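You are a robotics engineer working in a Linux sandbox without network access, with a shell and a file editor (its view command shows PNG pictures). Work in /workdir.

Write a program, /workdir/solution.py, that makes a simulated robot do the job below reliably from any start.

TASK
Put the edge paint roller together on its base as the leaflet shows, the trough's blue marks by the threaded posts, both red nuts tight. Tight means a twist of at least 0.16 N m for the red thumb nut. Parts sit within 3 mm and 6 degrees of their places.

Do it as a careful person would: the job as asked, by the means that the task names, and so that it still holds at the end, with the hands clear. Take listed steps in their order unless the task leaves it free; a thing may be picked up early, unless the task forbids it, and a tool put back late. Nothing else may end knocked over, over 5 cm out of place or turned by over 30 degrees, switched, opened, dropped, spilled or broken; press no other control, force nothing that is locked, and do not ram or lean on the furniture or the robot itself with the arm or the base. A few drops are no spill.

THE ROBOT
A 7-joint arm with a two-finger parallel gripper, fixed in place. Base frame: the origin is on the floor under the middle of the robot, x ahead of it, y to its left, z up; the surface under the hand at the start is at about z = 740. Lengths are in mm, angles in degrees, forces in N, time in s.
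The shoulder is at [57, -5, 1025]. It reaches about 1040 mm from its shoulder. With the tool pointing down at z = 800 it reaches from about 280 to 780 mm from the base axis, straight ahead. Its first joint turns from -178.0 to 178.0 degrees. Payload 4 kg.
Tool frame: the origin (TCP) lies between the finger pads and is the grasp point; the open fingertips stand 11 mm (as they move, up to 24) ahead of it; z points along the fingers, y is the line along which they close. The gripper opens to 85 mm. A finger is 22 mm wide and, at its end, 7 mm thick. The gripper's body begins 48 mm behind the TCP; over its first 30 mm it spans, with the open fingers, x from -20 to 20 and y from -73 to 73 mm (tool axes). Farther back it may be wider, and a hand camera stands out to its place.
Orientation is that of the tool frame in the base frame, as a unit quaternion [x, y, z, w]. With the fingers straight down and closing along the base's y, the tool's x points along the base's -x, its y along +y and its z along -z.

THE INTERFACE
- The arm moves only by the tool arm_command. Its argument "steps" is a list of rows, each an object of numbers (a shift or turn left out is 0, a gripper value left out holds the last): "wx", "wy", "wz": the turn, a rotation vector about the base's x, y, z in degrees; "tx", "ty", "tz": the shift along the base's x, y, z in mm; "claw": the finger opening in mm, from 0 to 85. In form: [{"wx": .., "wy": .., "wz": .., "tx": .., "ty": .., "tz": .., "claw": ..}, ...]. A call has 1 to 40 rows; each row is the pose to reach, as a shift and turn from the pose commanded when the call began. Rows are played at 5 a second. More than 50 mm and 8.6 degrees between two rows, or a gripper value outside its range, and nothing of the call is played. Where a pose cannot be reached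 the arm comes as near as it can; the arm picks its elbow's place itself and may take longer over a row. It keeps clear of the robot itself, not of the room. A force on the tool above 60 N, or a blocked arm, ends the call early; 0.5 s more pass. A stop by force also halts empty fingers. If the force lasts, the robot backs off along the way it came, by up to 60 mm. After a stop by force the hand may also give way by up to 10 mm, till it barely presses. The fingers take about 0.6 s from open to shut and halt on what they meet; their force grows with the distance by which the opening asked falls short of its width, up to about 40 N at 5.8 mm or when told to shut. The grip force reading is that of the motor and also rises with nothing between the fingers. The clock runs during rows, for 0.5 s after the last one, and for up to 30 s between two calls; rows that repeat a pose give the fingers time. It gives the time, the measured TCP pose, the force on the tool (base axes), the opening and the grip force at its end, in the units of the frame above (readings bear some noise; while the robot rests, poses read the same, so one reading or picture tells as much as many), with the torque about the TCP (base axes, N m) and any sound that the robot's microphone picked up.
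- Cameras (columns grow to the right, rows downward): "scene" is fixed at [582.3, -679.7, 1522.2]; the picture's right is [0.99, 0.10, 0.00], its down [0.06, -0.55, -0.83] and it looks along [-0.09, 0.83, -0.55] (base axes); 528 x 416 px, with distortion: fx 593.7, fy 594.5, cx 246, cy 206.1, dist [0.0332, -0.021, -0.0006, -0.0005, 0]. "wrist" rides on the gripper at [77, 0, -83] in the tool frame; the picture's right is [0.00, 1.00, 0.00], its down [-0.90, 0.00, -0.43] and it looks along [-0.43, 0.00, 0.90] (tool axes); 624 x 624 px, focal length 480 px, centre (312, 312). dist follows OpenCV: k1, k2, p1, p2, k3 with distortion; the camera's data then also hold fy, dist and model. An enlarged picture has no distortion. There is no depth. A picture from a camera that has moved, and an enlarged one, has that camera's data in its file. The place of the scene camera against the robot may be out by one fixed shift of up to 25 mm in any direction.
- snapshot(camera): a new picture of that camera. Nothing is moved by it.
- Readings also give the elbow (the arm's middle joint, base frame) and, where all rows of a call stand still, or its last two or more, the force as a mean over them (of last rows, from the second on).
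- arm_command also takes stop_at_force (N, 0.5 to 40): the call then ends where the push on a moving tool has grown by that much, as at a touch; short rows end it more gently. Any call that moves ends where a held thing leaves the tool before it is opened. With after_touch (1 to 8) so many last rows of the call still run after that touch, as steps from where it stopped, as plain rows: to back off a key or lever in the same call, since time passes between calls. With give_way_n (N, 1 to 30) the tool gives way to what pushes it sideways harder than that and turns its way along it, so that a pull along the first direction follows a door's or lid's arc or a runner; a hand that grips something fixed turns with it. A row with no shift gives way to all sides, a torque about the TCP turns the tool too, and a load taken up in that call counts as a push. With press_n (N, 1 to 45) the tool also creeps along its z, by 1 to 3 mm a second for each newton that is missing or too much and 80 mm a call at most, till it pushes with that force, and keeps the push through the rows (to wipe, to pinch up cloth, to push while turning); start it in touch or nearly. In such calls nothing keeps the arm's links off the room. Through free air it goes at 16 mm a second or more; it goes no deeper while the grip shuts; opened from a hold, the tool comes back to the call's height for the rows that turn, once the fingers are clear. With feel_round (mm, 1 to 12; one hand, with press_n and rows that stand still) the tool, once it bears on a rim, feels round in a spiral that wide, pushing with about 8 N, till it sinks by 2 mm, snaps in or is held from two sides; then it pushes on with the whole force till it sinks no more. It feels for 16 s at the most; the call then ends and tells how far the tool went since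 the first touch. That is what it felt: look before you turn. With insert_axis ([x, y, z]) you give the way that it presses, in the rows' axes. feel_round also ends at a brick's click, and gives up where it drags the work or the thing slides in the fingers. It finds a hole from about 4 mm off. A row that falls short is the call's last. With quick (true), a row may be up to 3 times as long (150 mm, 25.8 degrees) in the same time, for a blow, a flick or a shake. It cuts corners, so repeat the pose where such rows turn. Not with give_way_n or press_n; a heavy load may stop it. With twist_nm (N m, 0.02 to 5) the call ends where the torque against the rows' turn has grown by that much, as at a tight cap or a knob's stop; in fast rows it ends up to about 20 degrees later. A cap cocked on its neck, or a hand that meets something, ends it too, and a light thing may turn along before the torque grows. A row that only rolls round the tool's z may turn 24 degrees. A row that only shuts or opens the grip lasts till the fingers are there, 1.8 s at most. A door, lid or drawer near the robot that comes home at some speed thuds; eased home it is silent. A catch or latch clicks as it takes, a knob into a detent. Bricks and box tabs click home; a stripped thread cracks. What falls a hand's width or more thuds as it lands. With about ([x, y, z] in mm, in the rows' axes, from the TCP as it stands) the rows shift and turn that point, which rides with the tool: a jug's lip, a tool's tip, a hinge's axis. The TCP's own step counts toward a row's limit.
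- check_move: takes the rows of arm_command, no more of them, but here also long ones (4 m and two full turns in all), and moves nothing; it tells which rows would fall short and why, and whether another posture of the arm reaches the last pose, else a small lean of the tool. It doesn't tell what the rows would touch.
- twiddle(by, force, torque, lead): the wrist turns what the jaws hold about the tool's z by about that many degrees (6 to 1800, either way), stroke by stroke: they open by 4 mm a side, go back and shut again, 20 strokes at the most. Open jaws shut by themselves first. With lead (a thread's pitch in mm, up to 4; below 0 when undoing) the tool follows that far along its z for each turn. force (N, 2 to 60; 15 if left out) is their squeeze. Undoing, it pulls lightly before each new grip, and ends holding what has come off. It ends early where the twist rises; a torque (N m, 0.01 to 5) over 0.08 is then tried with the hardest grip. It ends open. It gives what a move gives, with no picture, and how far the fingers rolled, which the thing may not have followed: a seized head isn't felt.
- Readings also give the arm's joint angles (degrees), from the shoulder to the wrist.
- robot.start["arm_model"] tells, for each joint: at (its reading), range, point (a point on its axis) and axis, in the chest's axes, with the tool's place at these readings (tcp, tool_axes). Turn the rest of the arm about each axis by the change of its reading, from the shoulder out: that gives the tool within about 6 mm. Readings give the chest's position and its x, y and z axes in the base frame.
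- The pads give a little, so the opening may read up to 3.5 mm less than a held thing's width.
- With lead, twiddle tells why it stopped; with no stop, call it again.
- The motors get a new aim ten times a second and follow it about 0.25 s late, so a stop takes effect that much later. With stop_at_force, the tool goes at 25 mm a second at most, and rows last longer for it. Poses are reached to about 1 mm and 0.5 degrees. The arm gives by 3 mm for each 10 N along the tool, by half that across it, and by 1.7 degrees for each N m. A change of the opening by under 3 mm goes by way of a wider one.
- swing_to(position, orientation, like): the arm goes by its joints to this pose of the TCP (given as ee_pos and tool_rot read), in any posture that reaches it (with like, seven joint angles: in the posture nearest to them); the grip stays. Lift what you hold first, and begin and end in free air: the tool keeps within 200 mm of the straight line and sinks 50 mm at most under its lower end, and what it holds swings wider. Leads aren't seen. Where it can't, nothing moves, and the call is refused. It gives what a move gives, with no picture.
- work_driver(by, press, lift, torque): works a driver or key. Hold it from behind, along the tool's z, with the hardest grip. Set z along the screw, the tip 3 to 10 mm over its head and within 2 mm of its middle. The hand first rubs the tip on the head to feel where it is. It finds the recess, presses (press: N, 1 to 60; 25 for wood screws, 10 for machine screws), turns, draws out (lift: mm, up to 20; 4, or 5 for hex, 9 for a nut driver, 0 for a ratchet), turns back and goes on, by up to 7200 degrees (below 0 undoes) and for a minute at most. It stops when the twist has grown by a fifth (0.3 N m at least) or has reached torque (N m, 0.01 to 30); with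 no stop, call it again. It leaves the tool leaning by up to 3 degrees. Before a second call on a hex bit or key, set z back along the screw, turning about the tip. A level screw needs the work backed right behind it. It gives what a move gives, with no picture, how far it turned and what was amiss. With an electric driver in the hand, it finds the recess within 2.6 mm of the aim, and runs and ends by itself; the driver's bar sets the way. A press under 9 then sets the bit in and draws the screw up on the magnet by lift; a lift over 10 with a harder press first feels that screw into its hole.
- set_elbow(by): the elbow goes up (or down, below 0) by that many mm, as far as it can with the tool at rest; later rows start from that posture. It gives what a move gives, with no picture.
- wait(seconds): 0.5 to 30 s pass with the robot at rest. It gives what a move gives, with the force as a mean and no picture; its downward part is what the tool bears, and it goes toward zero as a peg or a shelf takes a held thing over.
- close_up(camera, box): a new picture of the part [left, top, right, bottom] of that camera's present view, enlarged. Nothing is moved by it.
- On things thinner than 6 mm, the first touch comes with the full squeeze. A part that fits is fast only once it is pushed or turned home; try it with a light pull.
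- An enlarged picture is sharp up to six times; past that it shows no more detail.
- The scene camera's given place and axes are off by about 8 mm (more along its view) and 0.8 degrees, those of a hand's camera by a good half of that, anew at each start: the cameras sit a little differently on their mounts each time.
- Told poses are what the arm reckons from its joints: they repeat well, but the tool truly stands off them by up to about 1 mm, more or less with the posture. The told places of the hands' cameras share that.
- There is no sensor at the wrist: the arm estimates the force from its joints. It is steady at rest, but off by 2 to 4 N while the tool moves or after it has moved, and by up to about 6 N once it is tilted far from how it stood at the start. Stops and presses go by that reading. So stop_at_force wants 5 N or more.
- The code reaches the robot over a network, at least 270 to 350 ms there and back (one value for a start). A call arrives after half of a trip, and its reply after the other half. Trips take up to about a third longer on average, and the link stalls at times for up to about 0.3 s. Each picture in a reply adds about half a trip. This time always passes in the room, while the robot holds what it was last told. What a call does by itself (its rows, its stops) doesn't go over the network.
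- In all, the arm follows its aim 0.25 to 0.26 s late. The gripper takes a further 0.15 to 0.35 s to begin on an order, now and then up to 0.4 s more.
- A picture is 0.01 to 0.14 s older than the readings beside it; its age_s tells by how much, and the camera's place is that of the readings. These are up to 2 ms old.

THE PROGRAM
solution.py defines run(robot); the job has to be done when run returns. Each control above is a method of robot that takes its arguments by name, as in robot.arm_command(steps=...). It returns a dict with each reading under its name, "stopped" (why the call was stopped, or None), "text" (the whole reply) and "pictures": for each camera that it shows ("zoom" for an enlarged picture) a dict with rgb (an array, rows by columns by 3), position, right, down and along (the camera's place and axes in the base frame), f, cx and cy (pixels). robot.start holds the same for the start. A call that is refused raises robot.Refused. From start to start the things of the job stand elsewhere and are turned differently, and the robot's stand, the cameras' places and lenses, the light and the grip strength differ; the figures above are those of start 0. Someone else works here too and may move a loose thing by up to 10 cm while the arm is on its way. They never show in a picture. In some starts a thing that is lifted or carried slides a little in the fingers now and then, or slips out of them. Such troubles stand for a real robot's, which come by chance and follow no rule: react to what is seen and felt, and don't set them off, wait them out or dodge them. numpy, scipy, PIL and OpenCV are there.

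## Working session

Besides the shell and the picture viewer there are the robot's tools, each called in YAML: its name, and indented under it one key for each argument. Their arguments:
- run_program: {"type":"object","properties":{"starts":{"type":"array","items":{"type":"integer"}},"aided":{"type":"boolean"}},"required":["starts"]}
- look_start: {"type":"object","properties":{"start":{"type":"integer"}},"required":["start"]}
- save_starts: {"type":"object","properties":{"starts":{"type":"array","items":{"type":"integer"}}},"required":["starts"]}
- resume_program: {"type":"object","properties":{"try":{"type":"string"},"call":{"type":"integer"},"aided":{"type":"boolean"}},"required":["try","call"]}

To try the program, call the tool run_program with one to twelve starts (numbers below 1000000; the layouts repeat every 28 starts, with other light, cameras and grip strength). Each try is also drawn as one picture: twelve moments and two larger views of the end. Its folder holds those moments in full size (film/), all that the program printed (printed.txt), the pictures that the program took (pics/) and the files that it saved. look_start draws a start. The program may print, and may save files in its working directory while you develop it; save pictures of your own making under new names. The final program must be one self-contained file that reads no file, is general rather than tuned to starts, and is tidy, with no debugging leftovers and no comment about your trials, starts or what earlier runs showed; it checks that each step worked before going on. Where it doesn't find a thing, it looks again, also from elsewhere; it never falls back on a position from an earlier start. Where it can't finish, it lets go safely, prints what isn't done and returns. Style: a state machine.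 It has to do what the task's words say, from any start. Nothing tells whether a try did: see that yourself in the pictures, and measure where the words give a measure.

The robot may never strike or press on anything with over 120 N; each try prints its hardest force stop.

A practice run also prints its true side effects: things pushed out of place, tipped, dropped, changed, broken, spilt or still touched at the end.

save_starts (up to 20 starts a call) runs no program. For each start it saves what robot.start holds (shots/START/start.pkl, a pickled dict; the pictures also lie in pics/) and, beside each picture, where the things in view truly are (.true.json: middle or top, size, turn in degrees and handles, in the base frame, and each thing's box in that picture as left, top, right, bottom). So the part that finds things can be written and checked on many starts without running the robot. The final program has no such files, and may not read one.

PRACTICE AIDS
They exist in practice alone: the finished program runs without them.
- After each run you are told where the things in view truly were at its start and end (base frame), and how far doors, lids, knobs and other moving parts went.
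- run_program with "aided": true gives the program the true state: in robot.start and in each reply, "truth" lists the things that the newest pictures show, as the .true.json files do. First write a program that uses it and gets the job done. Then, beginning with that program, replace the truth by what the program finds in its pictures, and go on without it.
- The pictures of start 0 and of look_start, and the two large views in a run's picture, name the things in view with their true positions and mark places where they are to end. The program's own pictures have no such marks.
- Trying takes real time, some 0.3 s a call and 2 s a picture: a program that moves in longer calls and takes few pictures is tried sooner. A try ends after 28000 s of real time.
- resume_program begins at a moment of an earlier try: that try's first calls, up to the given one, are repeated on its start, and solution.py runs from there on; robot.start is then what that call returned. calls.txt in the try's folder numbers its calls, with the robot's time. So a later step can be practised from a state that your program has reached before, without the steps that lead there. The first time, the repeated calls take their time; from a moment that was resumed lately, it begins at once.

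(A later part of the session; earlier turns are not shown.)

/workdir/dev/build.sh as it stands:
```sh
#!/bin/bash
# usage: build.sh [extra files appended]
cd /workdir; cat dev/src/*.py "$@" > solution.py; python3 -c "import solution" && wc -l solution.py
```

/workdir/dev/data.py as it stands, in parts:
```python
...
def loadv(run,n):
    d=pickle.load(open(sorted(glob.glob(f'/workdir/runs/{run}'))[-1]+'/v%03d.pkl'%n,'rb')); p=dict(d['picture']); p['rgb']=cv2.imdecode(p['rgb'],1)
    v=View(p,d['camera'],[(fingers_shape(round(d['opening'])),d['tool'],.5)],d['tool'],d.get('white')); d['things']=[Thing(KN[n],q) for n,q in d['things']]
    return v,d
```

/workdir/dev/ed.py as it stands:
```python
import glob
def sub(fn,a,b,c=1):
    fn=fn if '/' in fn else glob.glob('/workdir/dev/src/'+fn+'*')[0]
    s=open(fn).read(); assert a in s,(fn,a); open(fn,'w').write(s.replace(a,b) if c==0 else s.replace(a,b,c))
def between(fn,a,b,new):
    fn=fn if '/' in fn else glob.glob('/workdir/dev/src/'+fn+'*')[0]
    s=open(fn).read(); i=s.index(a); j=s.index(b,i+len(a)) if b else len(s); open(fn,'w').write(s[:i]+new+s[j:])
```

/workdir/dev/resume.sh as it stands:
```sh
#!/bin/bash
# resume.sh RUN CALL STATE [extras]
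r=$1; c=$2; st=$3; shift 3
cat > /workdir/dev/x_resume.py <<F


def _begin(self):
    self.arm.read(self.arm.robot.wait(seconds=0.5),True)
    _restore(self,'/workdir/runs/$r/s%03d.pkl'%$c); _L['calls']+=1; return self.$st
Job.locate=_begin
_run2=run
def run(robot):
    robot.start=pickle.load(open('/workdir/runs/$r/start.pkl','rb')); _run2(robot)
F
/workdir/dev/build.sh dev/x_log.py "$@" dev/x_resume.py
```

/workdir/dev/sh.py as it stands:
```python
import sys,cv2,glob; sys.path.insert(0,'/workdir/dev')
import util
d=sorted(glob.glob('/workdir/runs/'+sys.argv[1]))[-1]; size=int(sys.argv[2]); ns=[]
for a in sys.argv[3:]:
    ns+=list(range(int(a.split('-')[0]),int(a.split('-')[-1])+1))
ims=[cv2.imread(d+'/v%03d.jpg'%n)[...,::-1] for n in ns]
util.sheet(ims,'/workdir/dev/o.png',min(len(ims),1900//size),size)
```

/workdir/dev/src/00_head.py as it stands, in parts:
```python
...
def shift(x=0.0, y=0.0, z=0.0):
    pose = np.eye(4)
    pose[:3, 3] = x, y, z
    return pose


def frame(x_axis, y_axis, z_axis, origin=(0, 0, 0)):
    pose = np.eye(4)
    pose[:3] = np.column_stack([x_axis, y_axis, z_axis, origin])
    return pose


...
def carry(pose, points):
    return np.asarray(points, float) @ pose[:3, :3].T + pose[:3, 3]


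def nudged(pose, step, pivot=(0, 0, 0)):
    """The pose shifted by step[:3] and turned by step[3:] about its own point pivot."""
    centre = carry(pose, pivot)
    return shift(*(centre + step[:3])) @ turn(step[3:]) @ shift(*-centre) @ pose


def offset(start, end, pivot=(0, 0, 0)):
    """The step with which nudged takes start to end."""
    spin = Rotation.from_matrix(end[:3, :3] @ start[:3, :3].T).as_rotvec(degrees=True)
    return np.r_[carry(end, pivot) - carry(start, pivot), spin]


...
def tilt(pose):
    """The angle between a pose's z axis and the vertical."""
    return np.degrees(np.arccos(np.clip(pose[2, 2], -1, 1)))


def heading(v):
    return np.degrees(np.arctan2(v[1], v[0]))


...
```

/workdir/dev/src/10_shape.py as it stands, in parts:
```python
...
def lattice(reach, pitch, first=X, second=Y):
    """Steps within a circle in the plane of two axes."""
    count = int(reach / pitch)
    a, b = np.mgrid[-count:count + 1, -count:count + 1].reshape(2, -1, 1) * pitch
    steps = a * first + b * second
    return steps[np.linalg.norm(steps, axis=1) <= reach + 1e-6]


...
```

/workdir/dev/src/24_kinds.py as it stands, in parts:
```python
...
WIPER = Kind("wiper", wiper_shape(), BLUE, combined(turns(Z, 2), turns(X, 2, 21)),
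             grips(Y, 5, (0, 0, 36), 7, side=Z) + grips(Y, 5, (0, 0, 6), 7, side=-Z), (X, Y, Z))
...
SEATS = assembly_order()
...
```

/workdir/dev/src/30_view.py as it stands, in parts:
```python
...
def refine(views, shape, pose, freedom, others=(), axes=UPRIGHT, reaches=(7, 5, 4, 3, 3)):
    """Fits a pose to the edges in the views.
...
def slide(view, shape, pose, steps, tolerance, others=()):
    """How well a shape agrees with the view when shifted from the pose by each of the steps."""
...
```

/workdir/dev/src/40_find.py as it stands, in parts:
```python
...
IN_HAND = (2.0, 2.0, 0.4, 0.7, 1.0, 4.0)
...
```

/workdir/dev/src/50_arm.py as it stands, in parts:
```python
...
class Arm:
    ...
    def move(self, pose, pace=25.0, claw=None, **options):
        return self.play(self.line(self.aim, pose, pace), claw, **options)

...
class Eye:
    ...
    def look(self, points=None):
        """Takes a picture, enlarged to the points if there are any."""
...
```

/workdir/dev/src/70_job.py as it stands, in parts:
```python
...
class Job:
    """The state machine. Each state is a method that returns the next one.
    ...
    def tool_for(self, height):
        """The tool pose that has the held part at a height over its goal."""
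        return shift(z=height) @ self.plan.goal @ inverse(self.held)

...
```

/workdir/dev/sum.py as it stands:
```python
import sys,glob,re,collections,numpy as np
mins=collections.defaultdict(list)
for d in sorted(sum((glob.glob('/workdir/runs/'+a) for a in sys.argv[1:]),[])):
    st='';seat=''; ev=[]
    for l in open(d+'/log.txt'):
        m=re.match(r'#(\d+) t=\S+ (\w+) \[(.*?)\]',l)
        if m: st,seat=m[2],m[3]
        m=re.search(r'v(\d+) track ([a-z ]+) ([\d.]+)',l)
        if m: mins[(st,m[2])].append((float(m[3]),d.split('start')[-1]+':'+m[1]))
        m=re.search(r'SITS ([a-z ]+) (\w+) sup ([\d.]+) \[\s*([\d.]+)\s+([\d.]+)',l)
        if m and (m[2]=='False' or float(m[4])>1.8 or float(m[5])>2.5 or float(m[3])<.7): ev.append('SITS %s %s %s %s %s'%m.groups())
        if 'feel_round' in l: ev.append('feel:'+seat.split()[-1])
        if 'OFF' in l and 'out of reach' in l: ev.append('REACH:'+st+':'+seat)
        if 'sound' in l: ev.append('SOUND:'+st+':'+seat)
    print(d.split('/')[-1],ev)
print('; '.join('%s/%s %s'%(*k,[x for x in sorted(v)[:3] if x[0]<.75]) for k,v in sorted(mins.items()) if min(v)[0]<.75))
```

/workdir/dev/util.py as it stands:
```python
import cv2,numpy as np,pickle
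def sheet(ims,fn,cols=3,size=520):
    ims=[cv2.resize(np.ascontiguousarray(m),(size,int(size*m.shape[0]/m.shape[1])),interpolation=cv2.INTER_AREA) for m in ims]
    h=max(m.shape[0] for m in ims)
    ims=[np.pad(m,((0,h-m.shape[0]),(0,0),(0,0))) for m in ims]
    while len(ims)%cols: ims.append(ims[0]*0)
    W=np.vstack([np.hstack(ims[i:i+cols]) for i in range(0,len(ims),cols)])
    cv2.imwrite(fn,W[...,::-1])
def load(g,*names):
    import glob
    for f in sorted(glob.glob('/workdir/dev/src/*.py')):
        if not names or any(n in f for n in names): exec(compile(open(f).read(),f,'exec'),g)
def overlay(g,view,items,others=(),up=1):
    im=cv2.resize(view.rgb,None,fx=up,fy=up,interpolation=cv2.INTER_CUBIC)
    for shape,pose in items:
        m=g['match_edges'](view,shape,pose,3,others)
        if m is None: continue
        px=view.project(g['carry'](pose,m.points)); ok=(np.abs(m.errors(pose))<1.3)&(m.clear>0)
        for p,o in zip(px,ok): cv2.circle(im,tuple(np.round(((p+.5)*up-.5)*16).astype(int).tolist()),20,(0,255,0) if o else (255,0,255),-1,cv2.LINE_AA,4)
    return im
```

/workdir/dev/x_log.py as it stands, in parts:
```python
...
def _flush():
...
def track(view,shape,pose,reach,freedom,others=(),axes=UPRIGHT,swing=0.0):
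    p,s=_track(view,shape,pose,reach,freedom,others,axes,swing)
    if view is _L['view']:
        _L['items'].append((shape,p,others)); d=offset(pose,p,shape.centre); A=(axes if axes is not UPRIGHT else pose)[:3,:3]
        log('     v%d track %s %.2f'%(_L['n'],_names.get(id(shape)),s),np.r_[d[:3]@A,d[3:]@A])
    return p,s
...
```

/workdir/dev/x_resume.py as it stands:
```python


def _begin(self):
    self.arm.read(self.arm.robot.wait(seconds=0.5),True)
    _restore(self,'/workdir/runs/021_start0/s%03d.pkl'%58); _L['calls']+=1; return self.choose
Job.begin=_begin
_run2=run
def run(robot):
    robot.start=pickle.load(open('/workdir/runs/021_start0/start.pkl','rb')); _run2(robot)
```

run_program:
  starts: [2,10]

```text
start 2: the program crashed; ended at 0 s after 0 calls; force stops 0; side effects: none; picture: runs/024_start2/film.png
truly, at the start (base frame, mm): roller base middle [508.0, 337.0, 780.0], turned 120.0 degrees; white paint trough middle [320.0, 269.0, 755.0], turned -110.0 degrees; roller cheek middle [415.0, 459.0, 763.0], turned 13.0 degrees; brass bearing middle [253.0, 408.0, 748.0], turned 4.0 degrees; black bearing keeper middle [531.0, 106.0, 758.0], turned -43.0 degrees; roller cheek middle [290.0, 445.0, 763.0], turned -131.0 degrees; brass bearing middle [456.0, 187.0, 748.0], turned -100.0 degrees; black bearing keeper middle [577.0, 62.0, 758.0], turned -43.0 degrees; grooved roller middle [667.0, 204.0, 768.0], turned -43.0 degrees; blue wiper middle [609.0, 143.0, 767.0], turned 47.0 degrees; trough lid middle [400.0, 206.0, 752.0], turned 40.0 degrees; red thumb nut middle [469.0, 45.0, 747.0], turned -80.0 degrees; red thumb nut middle [520.0, 10.0, 747.0], turned -12.0 degrees; roller parts board middle [609.0, 143.0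, 750.0], turned -43.0 degrees
truly, at the end (base frame, mm): roller base middle [508.0, 337.0, 780.0], turned 120.0 degrees; white paint trough middle [320.0, 269.0, 755.0], turned -110.0 degrees; roller cheek middle [415.0, 459.0, 763.0], turned 13.0 degrees; brass bearing middle [253.0, 408.0, 748.0], turned 4.0 degrees; black bearing keeper middle [531.0, 106.0, 758.0], turned -43.0 degrees; roller cheek middle [290.0, 445.0, 763.0], turned -131.0 degrees; brass bearing middle [456.0, 187.0, 748.0], turned -100.0 degrees; black bearing keeper middle [577.0, 62.0, 758.0], turned -43.0 degrees; grooved roller middle [667.0, 204.0, 768.0], turned -43.0 degrees; blue wiper middle [609.0, 143.0, 767.0], turned 47.0 degrees; trough lid middle [400.0, 206.0, 752.0], turned 40.0 degrees; red thumb nut middle [469.0, 45.0, 747.0], turned -80.0 degrees; red thumb nut middle [520.0, 10.0, 747.0], turned -12.0 degrees; roller parts board middle [609.0, 143.0, 750.0], turned -43.0 degrees
Traceback (most recent call last):
  File "solution.py", line 2060, in <module>
    if callable(_f) and _n not in('run','__init__','height','holding','check_hold','look_at_goal','let_go') and _f.__code__.co_argcount==1: _wrap(_n)
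                                                                                                                ^^^^^^^^^^^
AttributeError: 'staticmethod' object has no attribute '__code__'. Did you mean: '__call__'?

start 10: the program crashed; ended at 0 s after 0 calls; force stops 0; side effects: none; picture: runs/024_start10/film.png
truly, at the start (base frame, mm): roller base middle [476.0, 345.0, 780.0], turned 147.0 degrees; white paint trough middle [358.0, 271.0, 755.0], turned -133.0 degrees; roller cheek middle [361.0, 457.0, 763.0], turned -8.0 degrees; brass bearing middle [618.0, 421.0, 748.0], turned -23.0 degrees; black bearing keeper middle [602.0, 176.0, 758.0], turned -42.0 degrees; roller cheek middle [304.0, 523.0, 763.0], turned -70.0 degrees; brass bearing middle [408.0, 608.0, 748.0], turned -123.0 degrees; black bearing keeper middle [649.0, 133.0, 758.0], turned -42.0 degrees; grooved roller middle [736.0, 276.0, 768.0], turned -42.0 degrees; blue wiper middle [679.0, 214.0, 767.0], turned 48.0 degrees; trough lid middle [474.0, 565.0, 752.0], turned 88.0 degrees; red thumb nut middle [434.0, 215.0, 747.0], turned 38.0 degrees; red thumb nut middle [553.0, 117.0, 747.0], turned 164.0 degrees; roller parts board middle [679.0, 214.0, 750.0], turned -42.0 degrees
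truly, at the end (base frame, mm): roller base middle [476.0, 345.0, 780.0], turned 147.0 degrees; white paint trough middle [358.0, 271.0, 755.0], turned -133.0 degrees; roller cheek middle [361.0, 457.0, 763.0], turned -8.0 degrees; brass bearing middle [618.0, 421.0, 748.0], turned -23.0 degrees; black bearing keeper middle [602.0, 176.0, 758.0], turned -42.0 degrees; roller cheek middle [304.0, 523.0, 763.0], turned -70.0 degrees; brass bearing middle [408.0, 608.0, 748.0], turned -123.0 degrees; black bearing keeper middle [649.0, 133.0, 758.0], turned -42.0 degrees; grooved roller middle [736.0, 276.0, 768.0], turned -42.0 degrees; blue wiper middle [679.0, 214.0, 767.0], turned 48.0 degrees; trough lid middle [474.0, 565.0, 752.0], turned 88.0 degrees; red thumb nut middle [434.0, 215.0, 747.0], turned 38.0 degrees; red thumb nut middle [553.0, 117.0, 747.0], turned 164.0 degrees; roller parts board middle [679.0, 214.0, 750.0], turned -42.0 degrees
Traceback (most recent call last):
  File "solution.py", line 2060, in <module>
    if callable(_f) and _n not in('run','__init__','height','holding','check_hold','look_at_goal','let_go') and _f.__code__.co_argcount==1: _wrap(_n)
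                                                                                                                ^^^^^^^^^^^
AttributeError: 'staticmethod' object has no attribute '__code__'. Did you mean: '__call__'?
```

```bash
cd /workdir/dev; python3 - <<'E'
from ed import *
sub('/workdir/dev/x_log.py',"if callable(_f) and","if _i.isfunction(_f) and")
E
cd ..; dev/build.sh dev/x_log.py; python3 -m pyflakes solution.py 2>&1 | head; cat dev/data.py
```

```text
2071 solution.py
python3.13: No module named pyflakes
import sys,pickle,json,glob,time,os; sys.path.insert(0,'/workdir/dev')
import util
util.load(globals())
np.set_printoptions(precision=2,suppress=True,linewidth=200)
def mk(eye,pt,w=85):
    tool=camera_pose(pt[0])@inverse(eye.told)
    return View(pt[0],tool@eye.mount,[(fingers_shape(w),tool,0.5)],tool)
def setup(d):
    rec=pickle.load(open(f'/workdir/runs/{d}/survey.pkl','rb'))
    class R: start=rec['start']
    arm=Arm(R); eye=Eye(R,arm); eye.told=rec['told']; eye.mount=eye.told.copy(); arm.opening=rec['w']
    fn=f'/workdir/runs/{d}/cal.pkl'
    if not os.path.exists(fn):
        eye.find_pads(mk(eye,rec['pads']))
        t=rec['truth'][0]; base=shift(*t['centre'][:2],740)@turn(t['yaw']*Z)
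        p=eye.calibrate([mk(eye,p) for p in rec['cal']],base_shape(),base)
        pickle.dump((eye.mount,p),open(fn,'wb'))
    eye.mount,base=pickle.load(open(fn,'rb'))
    return rec,arm,eye,base
def tpose(t): return shift(*t['centre'][:2],t['foot_top_z'][0])@turn(t['yaw']*Z)
ALL=[os.path.basename(os.path.dirname(f)) for f in sorted(glob.glob('/workdir/runs/*/survey.pkl'))]
KN={k.name:k for k in (BASE,BOARD,TROUGH,CHEEK,BEARING,WIPER,ROLLER,KEEPER,NUT,LID)}
def loadv(run,n):
    d=pickle.load(open(sorted(glob.glob(f'/workdir/runs/{run}'))[-1]+'/v%03d.pkl'%n,'rb')); p=dict(d['picture']); p['rgb']=cv2.imdecode(p['rgb'],1)
    v=View(p,d['camera'],[(fingers_shape(round(d['opening'])),d['tool'],.5)],d['tool'],d.get('white')); d['things']=[Thing(KN[n],q) for n,q in d['things']]
    return v,d
```

run_program:
  starts: [2,10]

```text
start 2: the program ran to its end; ended at 1021 s after 235 calls; force stops 0; side effects: none; picture: runs/025_start2/film.png
truly, at the start (base frame, mm): roller base middle [508.0, 337.0, 780.0], turned 120.0 degrees; white paint trough middle [320.0, 269.0, 755.0], turned -110.0 degrees; roller cheek middle [415.0, 459.0, 763.0], turned 13.0 degrees; brass bearing middle [253.0, 408.0, 748.0], turned 4.0 degrees; black bearing keeper middle [531.0, 106.0, 758.0], turned -43.0 degrees; roller cheek middle [290.0, 445.0, 763.0], turned -131.0 degrees; brass bearing middle [456.0, 187.0, 748.0], turned -100.0 degrees; black bearing keeper middle [577.0, 62.0, 758.0], turned -43.0 degrees; grooved roller middle [667.0, 204.0, 768.0], turned -43.0 degrees; blue wiper middle [609.0, 143.0, 767.0], turned 47.0 degrees; trough lid middle [400.0, 206.0, 752.0], turned 40.0 degrees; red thumb nut middle [469.0, 45.0, 747.0], turned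 -80.0 degrees; red thumb nut middle [520.0, 10.0, 747.0], turned -12.0 degrees; roller parts board middle [609.0, 143.0, 750.0], turned -43.0 degrees
truly, at the end (base frame, mm): roller base middle [508.0, 337.0, 780.0], turned 120.0 degrees; white paint trough middle [508.0, 337.0, 769.0], turned 120.0 degrees; roller cheek middle [517.0, 294.0, 777.0], turned -60.0 degrees; brass bearing middle [475.0, 366.0, 792.0], turned -60.0 degrees; black bearing keeper middle [518.0, 294.0, 804.0], turned -60.0 degrees; roller cheek middle [475.0, 366.0, 777.0], turned -60.0 degrees; brass bearing middle [517.0, 294.0, 792.0], turned -59.0 degrees; black bearing keeper middle [476.0, 367.0, 804.0], turned 120.0 degrees; grooved roller middle [496.0, 330.0, 793.0], turned -60.0 degrees; blue wiper middle [473.0, 316.0, 779.0], turned 120.0 degrees; trough lid middle [536.0, 352.0, 790.0], turned 120.0 degrees; red thumb nut middle [496.0, 282.0, 815.0], turned -94.0 degrees; red thumb nut middle [454.0, 355.0, 815.0], turned -6.0 degrees; leaflet middle [689.0, 451.0, 873.0], turned -44.0 degrees; brass corner stud middle [251.0, 576.0, 753.0], turned -45.0 degrees; brass corner stud middle [219.0, 545.0, 753.0], turned -45.0 degrees
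left bearing: the fingers did not close on it as planned
All parts sit in their places and both nuts are tight.

start 10: the program ran to its end; ended at 990 s after 221 calls; force stops 0; side effects: none; picture: runs/025_start10/film.png
truly, at the start (base frame, mm): roller base middle [476.0, 345.0, 780.0], turned 147.0 degrees; white paint trough middle [358.0, 271.0, 755.0], turned -133.0 degrees; roller cheek middle [361.0, 457.0, 763.0], turned -8.0 degrees; brass bearing middle [618.0, 421.0, 748.0], turned -23.0 degrees; black bearing keeper middle [602.0, 176.0, 758.0], turned -42.0 degrees; roller cheek middle [304.0, 523.0, 763.0], turned -70.0 degrees; brass bearing middle [408.0, 608.0, 748.0], turned -123.0 degrees; black bearing keeper middle [649.0, 133.0, 758.0], turned -42.0 degrees; grooved roller middle [736.0, 276.0, 768.0], turned -42.0 degrees; blue wiper middle [679.0, 214.0, 767.0], turned 48.0 degrees; trough lid middle [474.0, 565.0, 752.0], turned 88.0 degrees; red thumb nut middle [434.0, 215.0, 747.0], turned 38.0 degrees; red thumb nut middle [553.0, 117.0, 747.0], turned 164.0 degrees; roller parts board middle [679.0, 214.0, 750.0], turned -42.0 degrees
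truly, at the end (base frame, mm): roller base middle [475.0, 345.0, 780.0], turned 147.0 degrees; white paint trough middle [475.0, 346.0, 769.0], turned 148.0 degrees; roller cheek middle [504.0, 311.0, 777.0], turned -33.0 degrees; brass bearing middle [504.0, 311.0, 792.0], turned -33.0 degrees; black bearing keeper middle [504.0, 312.0, 804.0], turned -33.0 degrees; roller cheek middle [433.0, 358.0, 777.0], turned 147.0 degrees; brass bearing middle [433.0, 358.0, 792.0], turned 147.0 degrees; black bearing keeper middle [433.0, 357.0, 804.0], turned -33.0 degrees; grooved roller middle [470.0, 334.0, 793.0], turned -33.0 degrees; blue wiper middle [454.0, 312.0, 779.0], turned -32.0 degrees; trough lid middle [493.0, 373.0, 790.0], turned 149.0 degrees; red thumb nut middle [491.0, 292.0, 815.0], turned 4.0 degrees; red thumb nut middle [420.0, 337.0, 815.0], turned 174.0 degrees; brass cap nut middle [216.0, 537.0, 760.0], turned -45.0 degrees; brass handle collar middle [257.0, 574.0, 753.0], turned -45.0 degrees; brass corner stud middle [290.0, 615.0, 753.0], turned -45.0 degrees
wiper: it does not go in
All parts sit in their places and both nuts are tight.
```

```bash
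cd /workdir; python3 dev/sum.py '025*'; grep -n -B14 -A45 TROUBLE runs/025_start10/log.txt | cut -c1-230; grep -n -B8 -A22 TROUBLE runs/025_start2/log.txt | cut -c1-260
```

```text
025_start10 ['feel:bearing', 'feel:wiper', 'feel:wiper']
025_start2 ['feel:bearing', 'feel:keeper', 'feel:keeper']
align/base [(0.64, '10:55'), (0.72, '10:46')]; verify/base [(0.73, '10:30'), (0.74, '10:56')]
145-     #116 arm_command {} stop: None z 851.9 F [-0.7, -0.5, -2.2] w 4.8 25.5 {}
146-     v41 track wiper 0.94 [ 0.1  -0.1  -0.06  0.03  0.27 -0.04]
147-     v41 track base 0.86 [-0.21 -0.11 -0.29  0.01  0.01  0.01]
148-     v41 track trough 0.92 [ 0.07  0.03 -0.01  0.01 -0.03  0.01]
149-#117 t=331 insert [wiper] w=4.8 h=34.8
150-     #118 arm_command {'stop_at_force': 7} stop: row 10: the force on the tool chan z 842.8 F [-1.6, 0.1, 0.1] w 4.8 25.5 {}
151-        h=25.7 err [-0.12  0.54]
152-     #119 arm_command {'stop_at_force': 7} stop: row 5: the force on the tool chang z 842.7 F [-2.0, 0.6, -0.6] w 4.8 25.2 {}
153-        h=25.7 err [-0.26  0.81]
154-     #120 arm_command {'press_n': 10, 'feel_round': 2.5, 'insert_axis': [0, 0, -1]} stop: None z 839.2 F [-5.1, -0.5, 8.0] w 5.2 26.1 {'the tool went since the first touch': [1.7, 0.7, -3.1]}
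155-        h=22.1 err [-1.54  1.87]
156-     #121 arm_command {} stop: None z 839.3 F [-1.5, 0.9, 2.0] w 5.2 25.2 {}
157-        h=22.3 err [-1.47  1.02]
158-     OFF [ 1.5  -0.47 -3.5   0.03 -0.24  0.73] q [ 24.7  41.3 -24.1  91.5  22.7  51.6  89.1] posture [218.4   49.55 104.78] ["joints allow a turn about the tool's z of: [330.0, -110.0]"]
159:  TROUBLE it does not go in
160-#121 t=355 recover [wiper] w=5.2 h=22.3
161-     #122 arm_command {'stop_at_force': 12} stop: None z 843.7 F [-1.3, 1.5, -1.9] w 5.2 25.5 {}
162-#122 t=356 transport [wiper] w=5.2 h=26.6
163-     #123 arm_command {'stop_at_force': 12} stop: None z 864.1 F [-1.2, 0.5, -2.5] w 4.8 25.1 {}
164-#124 t=360 align [wiper] w=4.8 h=40.6
165-     v42 track wiper 0.94 [-1.45 -1.28  0.08  0.13 -0.63  8.47]
166-     v42 track base 0.87 [ 0.14  0.   -0.09  0.    0.02 -0.03]
167-     v42 track trough 0.94 [ 0.15  0.01 -0.   -0.    0.    0.23]
168-     v43 track wiper 0.95 [ 0.12 -0.13 -0.12  0.38 -0.03  0.1 ]
169-     v43 track base 0.87 [ 0.27 -0.23 -0.11 -0.    0.04  0.02]
170-     v43 track trough 0.91 [-0.02 -0.01  0.   -0.06  0.1  -0.06]
171-#127 t=362 insert [wiper] w=4.8 h=34.3
172-     #128 arm_command {'stop_at_force': 7} stop: row 10: the force on the tool chan z 842.7 F [-1.6, -0.7, 0.7] w 4.8 25.4 {}
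173-        h=26.8 err [-0.24  0.36]
174-     #129 arm_command {'stop_at_force': 7} stop: row 5: the force on the tool chang z 842.6 F [-1.3, 0.3, -0.3] w 5.2 25.7 {}
175-        h=26.7 err [-0.19  0.49]
176-     #130 arm_command {'press_n': 10, 'feel_round': 2.5, 'insert_axis': [0, 0, -1]} stop: row 2: it sank and bears again, or z 816.5 F [-0.9, -0.5, 2.2] w 4.8 25.6 {'the tool went since the first touch': [-1.5, 1.8, -25.9]}
177-        h=0.6 err [2.38 0.73]
178-#130 t=373 release [wiper] w=4.8 h=0.6
179-     #131 arm_command {} stop: None z 816.5 F [-0.6, -0.3, 1.1] w 10.8 0.1 {}
180-#132 t=377 verify [wiper] w=10.8 
181-     v44 track base 0.89 [-0.27  0.1  -0.26 -0.    0.05 -0.04]
182-     SITS wiper True sup 0.85 [0.6  0.31]
183-#133 t=377 choose [wiper] w=10.8 
184-     plan roller [736.91 276.31 767.91] 96 96 [-0. -0.  1.] 0.2s cost 4.1 w 30/46 lean 8 -> 0
185-#133 t=377 approach [roller] w=10.8 
186-     v45 track roller 0.85 [-0.32  0.37 -0.01 -0.    0.01 -0.02]
187-#136 t=390 grasp [roller] w=46.0 
188-     #137 arm_command {'stop_at_force': 9} stop: None z 797.1 F [-0.6, -0.4, 0.4] w 46.0 0.0 {}
189-     #138 arm_command {} stop: None z 797.3 F [-0.4, -0.3, 0.0] w 30.0 27.7 {}
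190-#138 t=395 transport [roller] w=30.0 h=-25.0
191-     #139 arm_command {'stop_at_force': 12} stop: None z 817.1 F [-0.9, -0.4, -3.0] w 30.0 28.2 {}
192-#140 t=402 align [roller] w=30.0 h=27.4
193-     v46 track roller 0.83 [-0.14 -0.14 -0.04 -0.03  0.18  0.  ]
194-     v46 track base 0.72 [-0.02 -0.46 -0.16 -0.17 -0.03 -0.11]
195-     v46 track bearing 0.90 [ 0.07  0.5  -0.06  0.02  0.    0.3 ]
196-     v46 track bearing 0.92 [-0.31 -0.68 -0.03 -0.02  0.02  0.04]
197-#141 t=402 insert [roller] w=30.0 h=27.5
198-     #142 arm_command {'stop_at_force': 7} stop: None z 822.5 F [-1.8, -0.2, -0.4] w 30.0 27.4 {}
199-        h=0.0 err [-0.07 -0.16]
200-#142 t=406 release [roller] w=30.0 h=0.0
201-     #143 arm_command {} stop: None z 821.4 F [-1.4, -0.2, -0.4] w 36.4 0.1 {}
202-#144 t=410 verify [roller] w=36.4 
203-     v47 track base 0.83 [ 0.16  0.92 -0.27 -0.    0.05  0.13]
204-     SITS roller True sup 0.92 [1.28 0.5 ]
79-     plan bearing [252.1  407.75 747.47] 2 96 [-0.  0.  1.] 0.1s cost 7.3 w 21/37 lean 0 -> 0
80-     plan bearing [455.56 186.12 747.8 ] 2 96 [-0.  0.  1.] 0.0s cost 5.4 w 21/37 lean 0 -> 0
81-#77 t=231 approach [left bearing] w=74.8 
82-     v31 track bearing 0.93 [ 0.39  0.1  -0.26  0.   -0.    0.79]
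83-#80 t=242 grasp [left bearing] w=36.8 
84-     #81 arm_command {'stop_at_force': 9} stop: None z 766.7 F [-0.9, -1.3, -0.8] w 36.8 0.0 {}
85-     #82 arm_command {} stop: None z 766.8 F [-1.3, -1.4, -1.0] w 0.0 17.8 {}
86-     #83 arm_command {} stop: None z 766.8 F [-2.1, -0.1, 0.5] w 36.8 0.1 {}
87:  TROUBLE the fingers did not close on it as planned
88-#83 t=249 recover [left bearing] w=36.8 
89-     #85 arm_command {} stop: None z 875.3 F [-1.4, -1.4, -1.8] w 85.2 0.1 {}
90-     review [455.54 186.53 747.54] 3 from v32
91-     cands bearing 1 0.5s [('0.94', 3, 413, 139, 748, 0)]
92-     cands bearing 4 1.5s [('0.80', 3, 413, 139, 748, 0), ('0.80', 3, 413, 139, 748, 0), ('0.80', 3, 413, 139, 748, 0), ('0.80', 3, 413, 139, 748, 0)]
93-     cands bearing 98 14.2s [('0.81', 3, 413, 139, 748, 0), ('0.81', 3, 413, 139, 748, 0), ('0.81', 3, 413, 139, 748, 0), ('0.81', 3, 413, 139, 748, 0)]
94-     MADE OUT v38 bearing [412.83 138.74 747.75] -> (array([412.92, 139.03, 747.78]), array([0., 0., 1.]))
95-     known [('base', 508, 337, 780, 0), ('parts board', 608, 142, 750, 0), ('lid', 400, 205, 752, 0), ('nut', 469, 44, 748, 0), ('nut', 520, 9, 748, 0), ('bearing', 252, 408, 747, 0), ('wiper', 609, 142, 767, 0), ('keeper', 530, 105, 758, 0), ('keeper', 577
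96-#99 t=282 inspect [left bearing] w=85.2 
97-     SITS trough True sup 0.91 [0.45 0.21]
98-     SITS left cheek True sup 0.91 [0.53 0.36]
99-     SITS right cheek True sup 0.92 [0.34 0.09]
100-#103 t=305 choose [left bearing] w=85.2 
101-     plan bearing [252.1  407.75 747.47] 2 96 [-0.  0.  1.] 0.0s cost 7.2 w 21/37 lean 0 -> 0
102-     plan bearing [412.92 139.03 747.78] 2 96 [-0.  0.  1.] 0.0s cost 5.4 w 21/37 lean 0 -> 0
103-#103 t=305 approach [left bearing] w=85.2 
104-     v41 track bearing 0.94 [-0.21  0.34 -0.39  0.01  0.   -0.06]
105-#105 t=314 grasp [left bearing] w=37.2 
106-     #106 arm_command {'stop_at_force': 9} stop: None z 767.4 F [-0.6, 0.6, 0.3] w 37.2 0.0 {}
107-     #107 arm_command {} stop: None z 767.5 F [0.9, 0.6, 0.1] w 20.8 21.8 {}
108-#107 t=319 transport [left bearing] w=20.8 h=-43.5
109-     #108 arm_command {'stop_at_force': 12} stop: None z 787.3 F [1.2, -0.7, 0.3] w 20.8 21.3 {}
```

```bash
cd /workdir; sed -n 132,146p runs/025_start10/log.txt | cut -c1-200; python3 dev/sh.py 025_start10 620 39-44; grep -h -A4 'insert \[wiper' runs/02[2-5]*/log.txt | grep -E 'h=|feel' | cut -c1-120
```

```text
     #107 arm_command {} stop: None z 799.6 F [-0.8, -1.3, -0.5] w 4.8 25.3 {}
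#107 t=310 transport [wiper] w=4.8 h=-11.2
     #108 arm_command {'stop_at_force': 12} stop: None z 820.3 F [-1.4, -0.6, -1.5] w 4.8 25.1 {}
#110 t=324 align [wiper] w=4.8 h=40.4
     v38 track wiper 0.90 [ -2.63   6.22   0.11   0.08   0.46 -17.27]
     v38 track base 0.89 [-0.15 -0.28 -0.01 -0.02  0.03  0.06]
     v38 track trough 0.96 [ 0.03  0.09  0.07 -0.17 -0.11  0.05]
     v39 track wiper 0.87 [-0.74  2.77  0.17 -0.12 -0.43 19.32]
     v39 track base 0.88 [ 0.43  0.1   0.07 -0.03  0.01 -0.02]
     v39 track trough 0.91 [ 0.25  0.08  0.    0.   -0.03  0.02]
     v40 track wiper 0.93 [ 2.47 -2.51 -0.17 -0.12  0.48 -3.96]
     v40 track base 0.85 [-0.27  0.07 -0.07  0.02  0.04  0.03]
     v40 track trough 0.89 [-0.18 -0.07  0.04 -0.04 -0.04 -0.04]
     #116 arm_command {} stop: None z 851.9 F [-0.7, -0.5, -2.2] w 4.8 25.5 {}
     v41 track wiper 0.94 [ 0.1  -0.1  -0.06  0.03  0.27 -0.04]
#105 t=317 insert [wiper] w=5.0 h=37.0
#106 t=322 release [wiper] w=5.0 h=0.9
#113 t=353 insert [wiper] w=4.9 h=35.8
#114 t=358 release [wiper] w=4.9 h=0.7
#120 t=370 insert [wiper] w=4.9 h=36.6
     #122 arm_command {'press_n': 10, 'feel_round': 2.5, 'insert_axis': [0, 0, -1]} stop: stopped in row 2: it sank and 
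#122 t=380 release [wiper] w=4.9 h=0.2
#109 t=343 insert [wiper] w=5.0 h=36.7
     #111 arm_command {'press_n': 10, 'feel_round': 2.5, 'insert_axis': [0, 0, -1]} stop: None z 811.2 F [-1.2, -4.1, 8.
#111 t=366 release [wiper] w=5.0 h=0.4
#117 t=331 insert [wiper] w=4.8 h=34.8
        h=25.7 err [-0.12  0.54]
        h=25.7 err [-0.26  0.81]
#127 t=362 insert [wiper] w=4.8 h=34.3
        h=26.8 err [-0.24  0.36]
        h=26.7 err [-0.19  0.49]
#139 t=409 insert [wiper] w=4.8 h=40.8
        h=1.2 err [ 0.15 -0.89]
#140 t=414 release [wiper] w=4.8 h=1.2
```

View /workdir/dev/o.png

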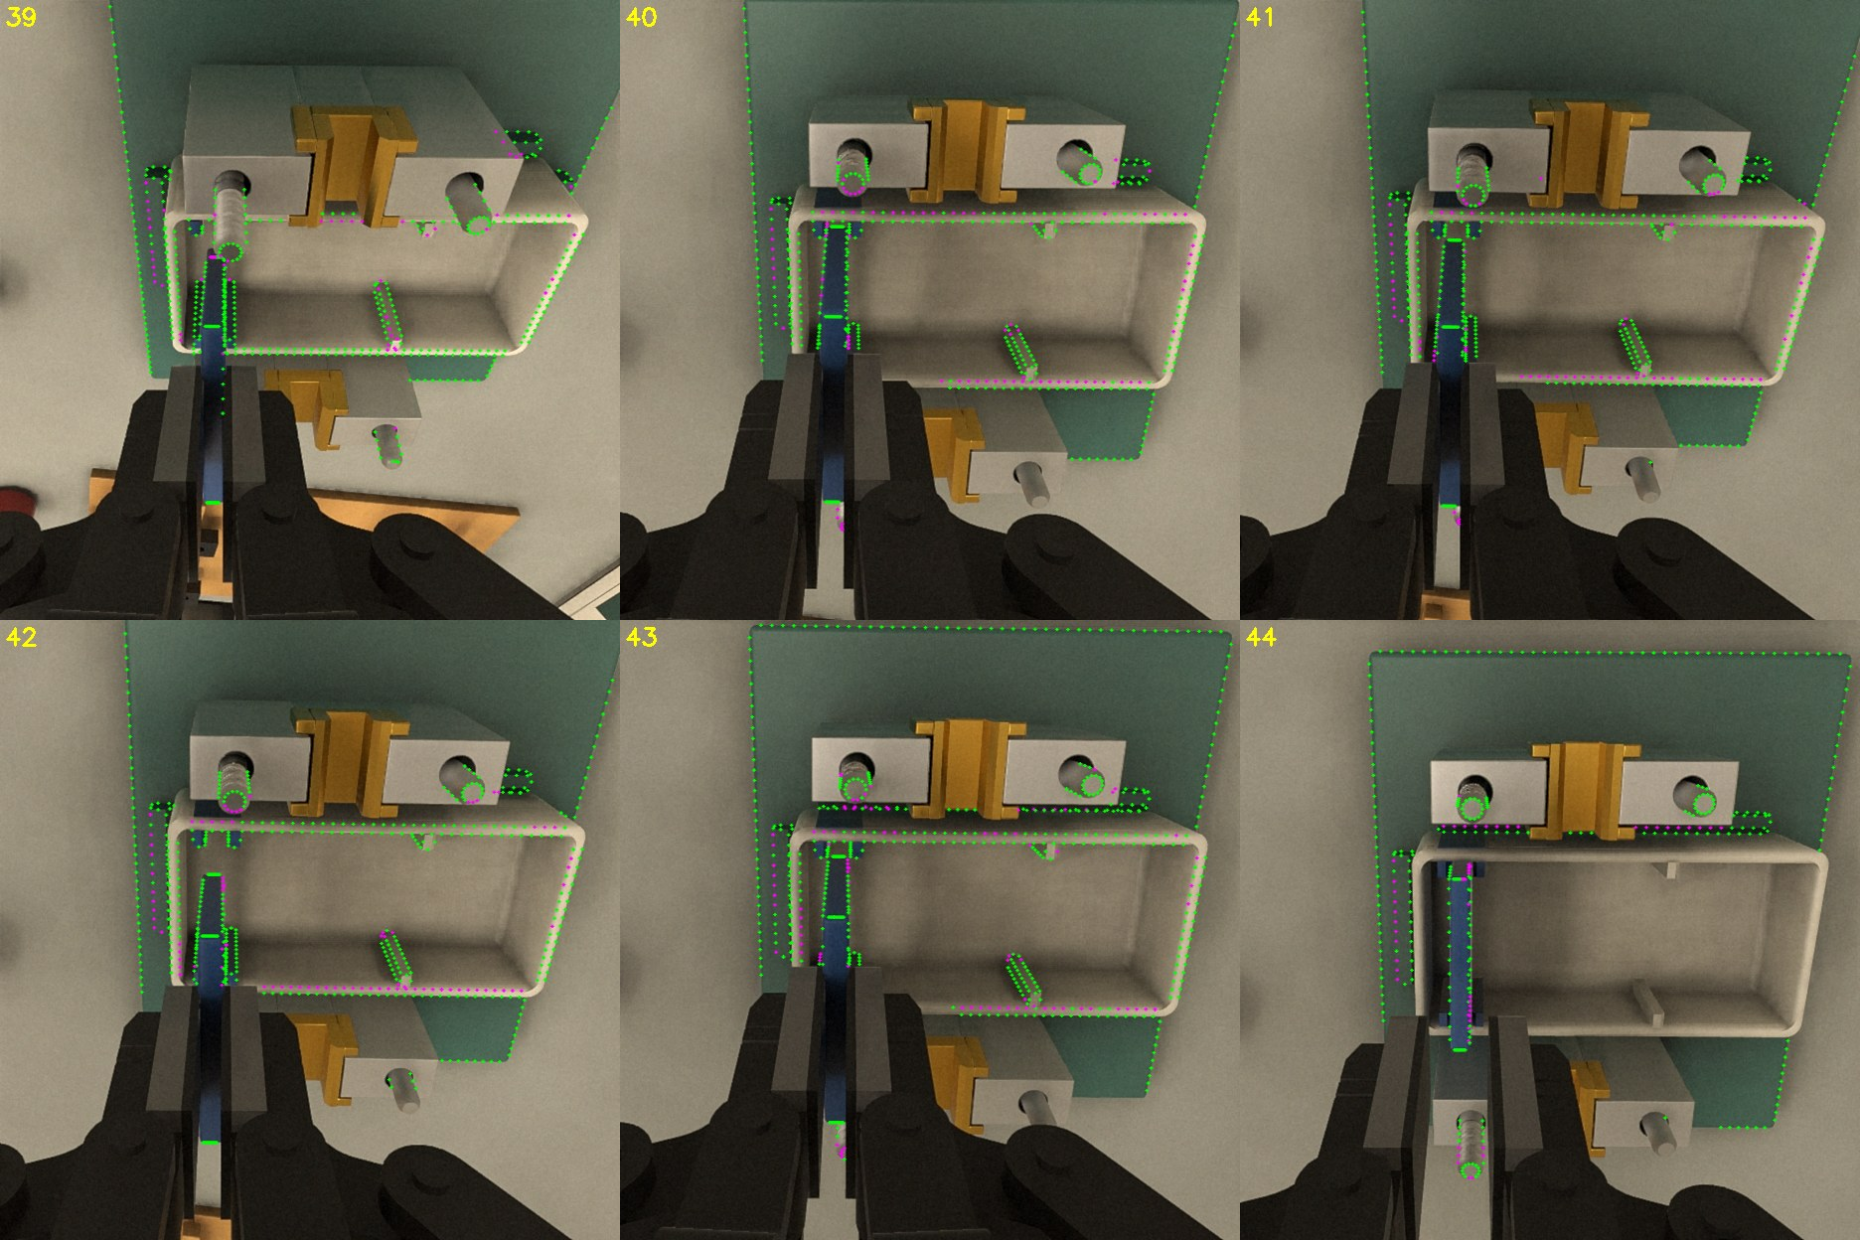

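```bash
cd /workdir; cat dev/x_truth.py; ls runs/025_start10/s*.pkl | tr '\n' ' '; sed -n 108,132p runs/025_start10/calls.txt | cut -c1-100; python3 -c "
import json,glob
print(json.load(open(sorted(glob.glob('/workdir/shots/10/pics/*scene*.true.json'))[0]))['things'][9])"
```

```text
def _tp(t,table): return shift(*t['centre'][:2],t['foot_top_z'][0]-740+table)@turn(t['yaw']*Z)
def _find_base(self):
    self.base=Thing(BASE,_tp(self.arm.robot.start['truth'][0],740)); self.things=[self.base]
    self.arm.unwind(self.eye.pose_for(self.base.middle,heading(self.base.middle-self.arm.shoulder)-180,25,370,0))
def _survey(self):
    T=self.arm.robot.start['truth']
    self.things+=[Thing(k,_tp(t,self.table)) for k,t in zip([TROUGH,CHEEK,BEARING,KEEPER,CHEEK,BEARING,KEEPER,ROLLER,WIPER,LID,NUT,NUT],T[1:])]
    self.things.append(Thing(BOARD,shift(*T[9]['centre'][:2],self.table)@turn(T[8]['yaw']*Z)))
Bench.find_base=_find_base; Bench.survey=_survey
runs/025_start10/s042.pkl runs/025_start10/s048.pkl runs/025_start10/s053.pkl runs/025_start10/s060.pkl runs/025_start10/s065.pkl runs/025_start10/s073.pkl runs/025_start10/s078.pkl runs/025_start10/s085.pkl runs/025_start10/s090.pkl runs/025_start10/s096.pkl runs/025_start10/s103.pkl runs/025_start10/s110.pkl runs/025_start10/s124.pkl runs/025_start10/s133.pkl runs/025_start10/s140.pkl runs/025_start10/s145.pkl runs/025_start10/s152.pkl runs/025_start10/s157.pkl runs/025_start10/s163.pkl runs/025_start10/s168.pkl runs/025_start10/s175.pkl runs/025_start10/s178.pkl runs/025_start10/s186.pkl runs/025_start10/s192.pkl runs/025_start10/s195.pkl runs/025_start10/s203.pkl runs/025_start10/s211.pkl runs/025_start10/s216.pkl runs/025_start10/start.pkl 108 311.9 s arm_command
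109 319.0 s arm_command
110 324.4 s arm_command
111 324.8 s close_up
112 327.0 s arm_command
113 327.3 s close_up
114 329.2 s arm_command
115 329.5 s close_up
116 331.0 s arm_command
117 331.3 s close_up
118 334.5 s arm_command
119 336.4 s arm_command
120 353.8 s arm_command
121 354.8 s arm_command
122 356.0 s arm_command
123 357.8 s arm_command
124 360.3 s arm_command
125 360.6 s close_up
126 362.4 s arm_command
127 362.8 s close_up
128 365.9 s arm_command
129 367.8 s arm_command
130 373.3 s arm_command
131 374.7 s arm_command
132 376.6 s arm_command
{'name': 'blue wiper', 'centre': [679.0, 214.0, 767.0], 'size': [45.0, 5.0, 42.0], 'yaw': 48.0, 'tilt': 0, 'foot_top_z': [746.0, 788.0], 'box': [303, 162, 327, 191]}
```

```bash
cd /workdir; cat > dev/x_exp.py <<'E'


def _ins(self):
    for h in (34,32.3,30.6,29):
        self.arm.move(self.tool_for(h),2)
        r=self.arm.robot.snapshot(camera='wrist')
        p=self.arm.pose@self.held
        print('est wiper',carry(p,WIPER.shape.centre),heading(p[:3,0]),tilt(p),'trough',self.bench.fitted[SEATS[0]].middle,heading(self.bench.fitted[SEATS[0]].pose[:3,0]),'tool',self.arm.pose[:3,3],self.arm.pose[:3,0])
        print([(t['centre'],t['yaw'],t['tilt'],t['foot_top_z']) for t in r['truth'] if t['name'] in('blue wiper','white paint trough')])
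        v=self.eye.look(carry(p,WIPER.shape.hull)); track(v,WIPER.shape,v.tool@self.held,2,IN_HAND,(),v.tool@frame(X,Z,-Y),0)
    _flush(); raise SystemExit
Job.insert=_ins
E
dev/resume.sh 025_start10 124 align dev/x_exp.py
```

```text
2092 solution.py
```

resume_program:
  try: "025_start10"
  call: 124
  aided: true

```text
start 10: the program ran to its end; ended at 373 s after 16 calls; force stops 0; side effects: ed wiper is still touched; picture: runs/026_start10/film.png
truly, at the start (base frame, mm): roller base middle [476.0, 345.0, 780.0], turned 147.0 degrees; white paint trough middle [358.0, 271.0, 755.0], turned -133.0 degrees; roller cheek middle [361.0, 457.0, 763.0], turned -8.0 degrees; brass bearing middle [618.0, 421.0, 748.0], turned -23.0 degrees; black bearing keeper middle [602.0, 176.0, 758.0], turned -42.0 degrees; roller cheek middle [304.0, 523.0, 763.0], turned -70.0 degrees; brass bearing middle [408.0, 608.0, 748.0], turned -123.0 degrees; black bearing keeper middle [649.0, 133.0, 758.0], turned -42.0 degrees; grooved roller middle [736.0, 276.0, 768.0], turned -42.0 degrees; blue wiper middle [679.0, 214.0, 767.0], turned 48.0 degrees; trough lid middle [474.0, 565.0, 752.0], turned 88.0 degrees; red thumb nut middle [434.0, 215.0, 747.0], turned 38.0 degrees; red thumb nut middle [553.0, 117.0, 747.0], turned 164.0 degrees; roller parts board middle [679.0, 214.0, 750.0], turned -42.0 degrees
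truly, at the end (base frame, mm): roller base middle [476.0, 345.0, 780.0], turned 147.0 degrees; white paint trough middle [476.0, 345.0, 769.0], turned 147.0 degrees; roller cheek middle [504.0, 311.0, 777.0], turned -33.0 degrees; brass bearing middle [505.0, 311.0, 792.0], turned -33.0 degrees; black bearing keeper middle [602.0, 176.0, 758.0], turned -42.0 degrees; roller cheek middle [433.0, 358.0, 777.0], turned 147.0 degrees; brass bearing middle [433.0, 359.0, 792.0], turned 147.0 degrees; black bearing keeper middle [649.0, 133.0, 758.0], turned -42.0 degrees; blue wiper middle [454.0, 311.0, 807.0], turned -33.0 degrees; trough lid middle [474.0, 565.0, 752.0], turned 88.0 degrees; red thumb nut middle [434.0, 215.0, 747.0], turned 38.0 degrees; red thumb nut middle [553.0, 117.0, 747.0], turned 164.0 degrees; roller parts board middle [679.0, 214.0, 750.0], turned -42.0 degrees; brass cap nut middle [216.0, 537.0, 760.0], turned -45.0 degrees; brass handle collar middle [257.0, 574.0, 753.0], turned -45.0 degrees; brass corner stud middle [290.0, 615.0, 753.0], turned -45.0 degrees
est wiper [455.23 311.16 812.77] -32.761335319057345 0.3676301132696149 trough [476.48 344.99 769.46] 147.20837159316048 tool [457.  310.1 850.4] [-0.84  0.54  0.11]
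[([476.0, 345.0, 769.0], 147.0, 0, [754.0, 784.0]), ([455.0, 311.0, 813.0], -33.0, 1, [791.0, 834.0])]
est wiper [454.24 310.98 810.37] -32.67425461730552 0.1530575716927956 trough [476.48 344.99 769.46] 147.20837159316048 tool [456.  309.6 848. ] [-0.84  0.53  0.12]
[([476.0, 345.0, 769.0], 147.0, 0, [754.0, 784.0]), ([454.0, 310.0, 810.0], -33.0, 1, [789.0, 832.0])]
est wiper [454.54 311.08 809.07] -32.67425461730552 0.1530575716927956 trough [476.48 344.99 769.46] 147.20837159316048 tool [456.3 309.7 846.7] [-0.84  0.53  0.12]
[([476.0, 345.0, 769.0], 147.0, 0, [754.0, 784.0]), ([454.0, 311.0, 809.0], -33.0, 1, [788.0, 830.0])]
est wiper [454.44 310.88 807.07] -32.67425461730552 0.1530575716927956 trough [476.48 344.99 769.46] 147.20837159316048 tool [456.2 309.5 844.7] [-0.84  0.53  0.12]
[([476.0, 345.0, 769.0], 147.0, 0, [754.0, 784.0]), ([454.0, 311.0, 807.0], -33.0, 1, [786.0, 828.0])]
```

```bash
cd /workdir/dev; cat > t_wip2.py <<'E'
from data import *
v,d=loadv('025_start10',38); shape=WIPER.shape; pose=v.tool@d['held']; axes=v.tool@frame(X,Z,-Y); reach=12; swing=20
pitch = max(0.6, reach / 14)
steps = lattice(reach, pitch, axes[:3, 0], axes[:3, 1])
count = int(np.radians(swing) * shape.radius / (1.3 * pitch))
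for angle in np.arange(-count, count + 1) * swing / max(count, 1):
    turned = nudged(pose, np.r_[0, 0, 0, angle * axes[:3, 2]], shape.centre)
    scores = slide(v, shape, turned, steps, pitch, ())
    p,s=refine([v],shape,shift(*steps[scores.argmax()]) @ turned,IN_HAND,(),axes); o=offset(pose,p,shape.centre); A=axes[:3,:3]
    print('%.1f %.2f'%(angle,scores.max()),steps[scores.argmax()]@A,'%.2f'%s,o[:3]@A,o[3:]@A)
E
python3 t_wip2.py; python3 sh.py 025_start10 900 38
```

```text
-20.0 0.94 [ 5.14 -2.57  0.  ] 0.82 [ 5.09 -2.65  0.03] [  0.32   0.22 -20.4 ]
-17.8 0.95 [-2.57  6.   -0.  ] 0.90 [-2.63  6.22  0.11] [  0.08   0.46 -17.27]
-15.6 0.95 [-3.43  7.71 -0.  ] 0.90 [-2.72  6.69  0.09] [  0.09   0.37 -15.63]
-13.3 0.93 [-2.57  6.86 -0.  ] 0.87 [-2.69  7.04  0.08] [  0.09   0.36 -13.61]
-11.1 0.90 [-2.57  7.71 -0.  ] 0.95 [-2.47  7.38  0.1 ] [  0.     0.47 -10.17]
-8.9 0.91 [-2.57  7.71 -0.  ] 0.96 [-2.46  7.38  0.1 ] [  0.     0.48 -10.05]
-6.7 0.92 [ 6.   -0.86  0.  ] 0.69 [ 5.9 -1.  -0.2] [-0.09  0.42 -6.68]
-4.4 0.93 [ 6.   -0.86  0.  ] 0.69 [ 6.27 -1.24 -0.1 ] [ 0.04  0.68 -4.99]
-2.2 0.96 [-0.86  6.86 -0.  ] 0.72 [-0.84  6.38 -0.1 ] [ 0.01  0.25 -1.93]
0.0 0.95 [-0.86  6.86 -0.  ] 0.88 [-0.25  5.82  0.12] [-0.12  0.41 -0.07]
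2.2 0.89 [0.86 4.29 0.  ] 0.86 [0.81 4.67 0.07] [-0.02  0.67  2.76]
4.4 0.87 [1.71 3.43 0.  ] 0.89 [1.23 4.19 0.08] [0.   0.63 3.76]
6.7 0.90 [2.57 2.57 0.  ] 0.83 [1.98 3.32 0.05] [0.02 0.85 5.49]
8.9 0.88 [3.43 1.71 0.  ] 0.64 [ 2.16  3.1  -0.09] [-0.12  0.28  5.86]
11.1 0.89 [ 5.14 -0.86  0.  ] 0.74 [ 4.44  0.29 -0.1 ] [-0.15  0.63 10.3 ]
13.3 0.89 [7.71 8.57 0.  ] 0.74 [7.96 8.04 0.05] [ 0.19  0.43 13.66]
15.6 0.86 [ 7.71 -4.29  0.  ] 0.68 [ 6.81 -2.78 -0.13] [-0.12  0.67 14.24]
17.8 0.87 [10.29  6.    0.  ] 0.87 [10.8   4.74  0.09] [ 0.2   0.04 18.58]
20.0 0.90 [ 4.29 10.29  0.  ] 0.77 [ 3.26 11.87  0.07] [ 0.23  0.19 19.77]
```

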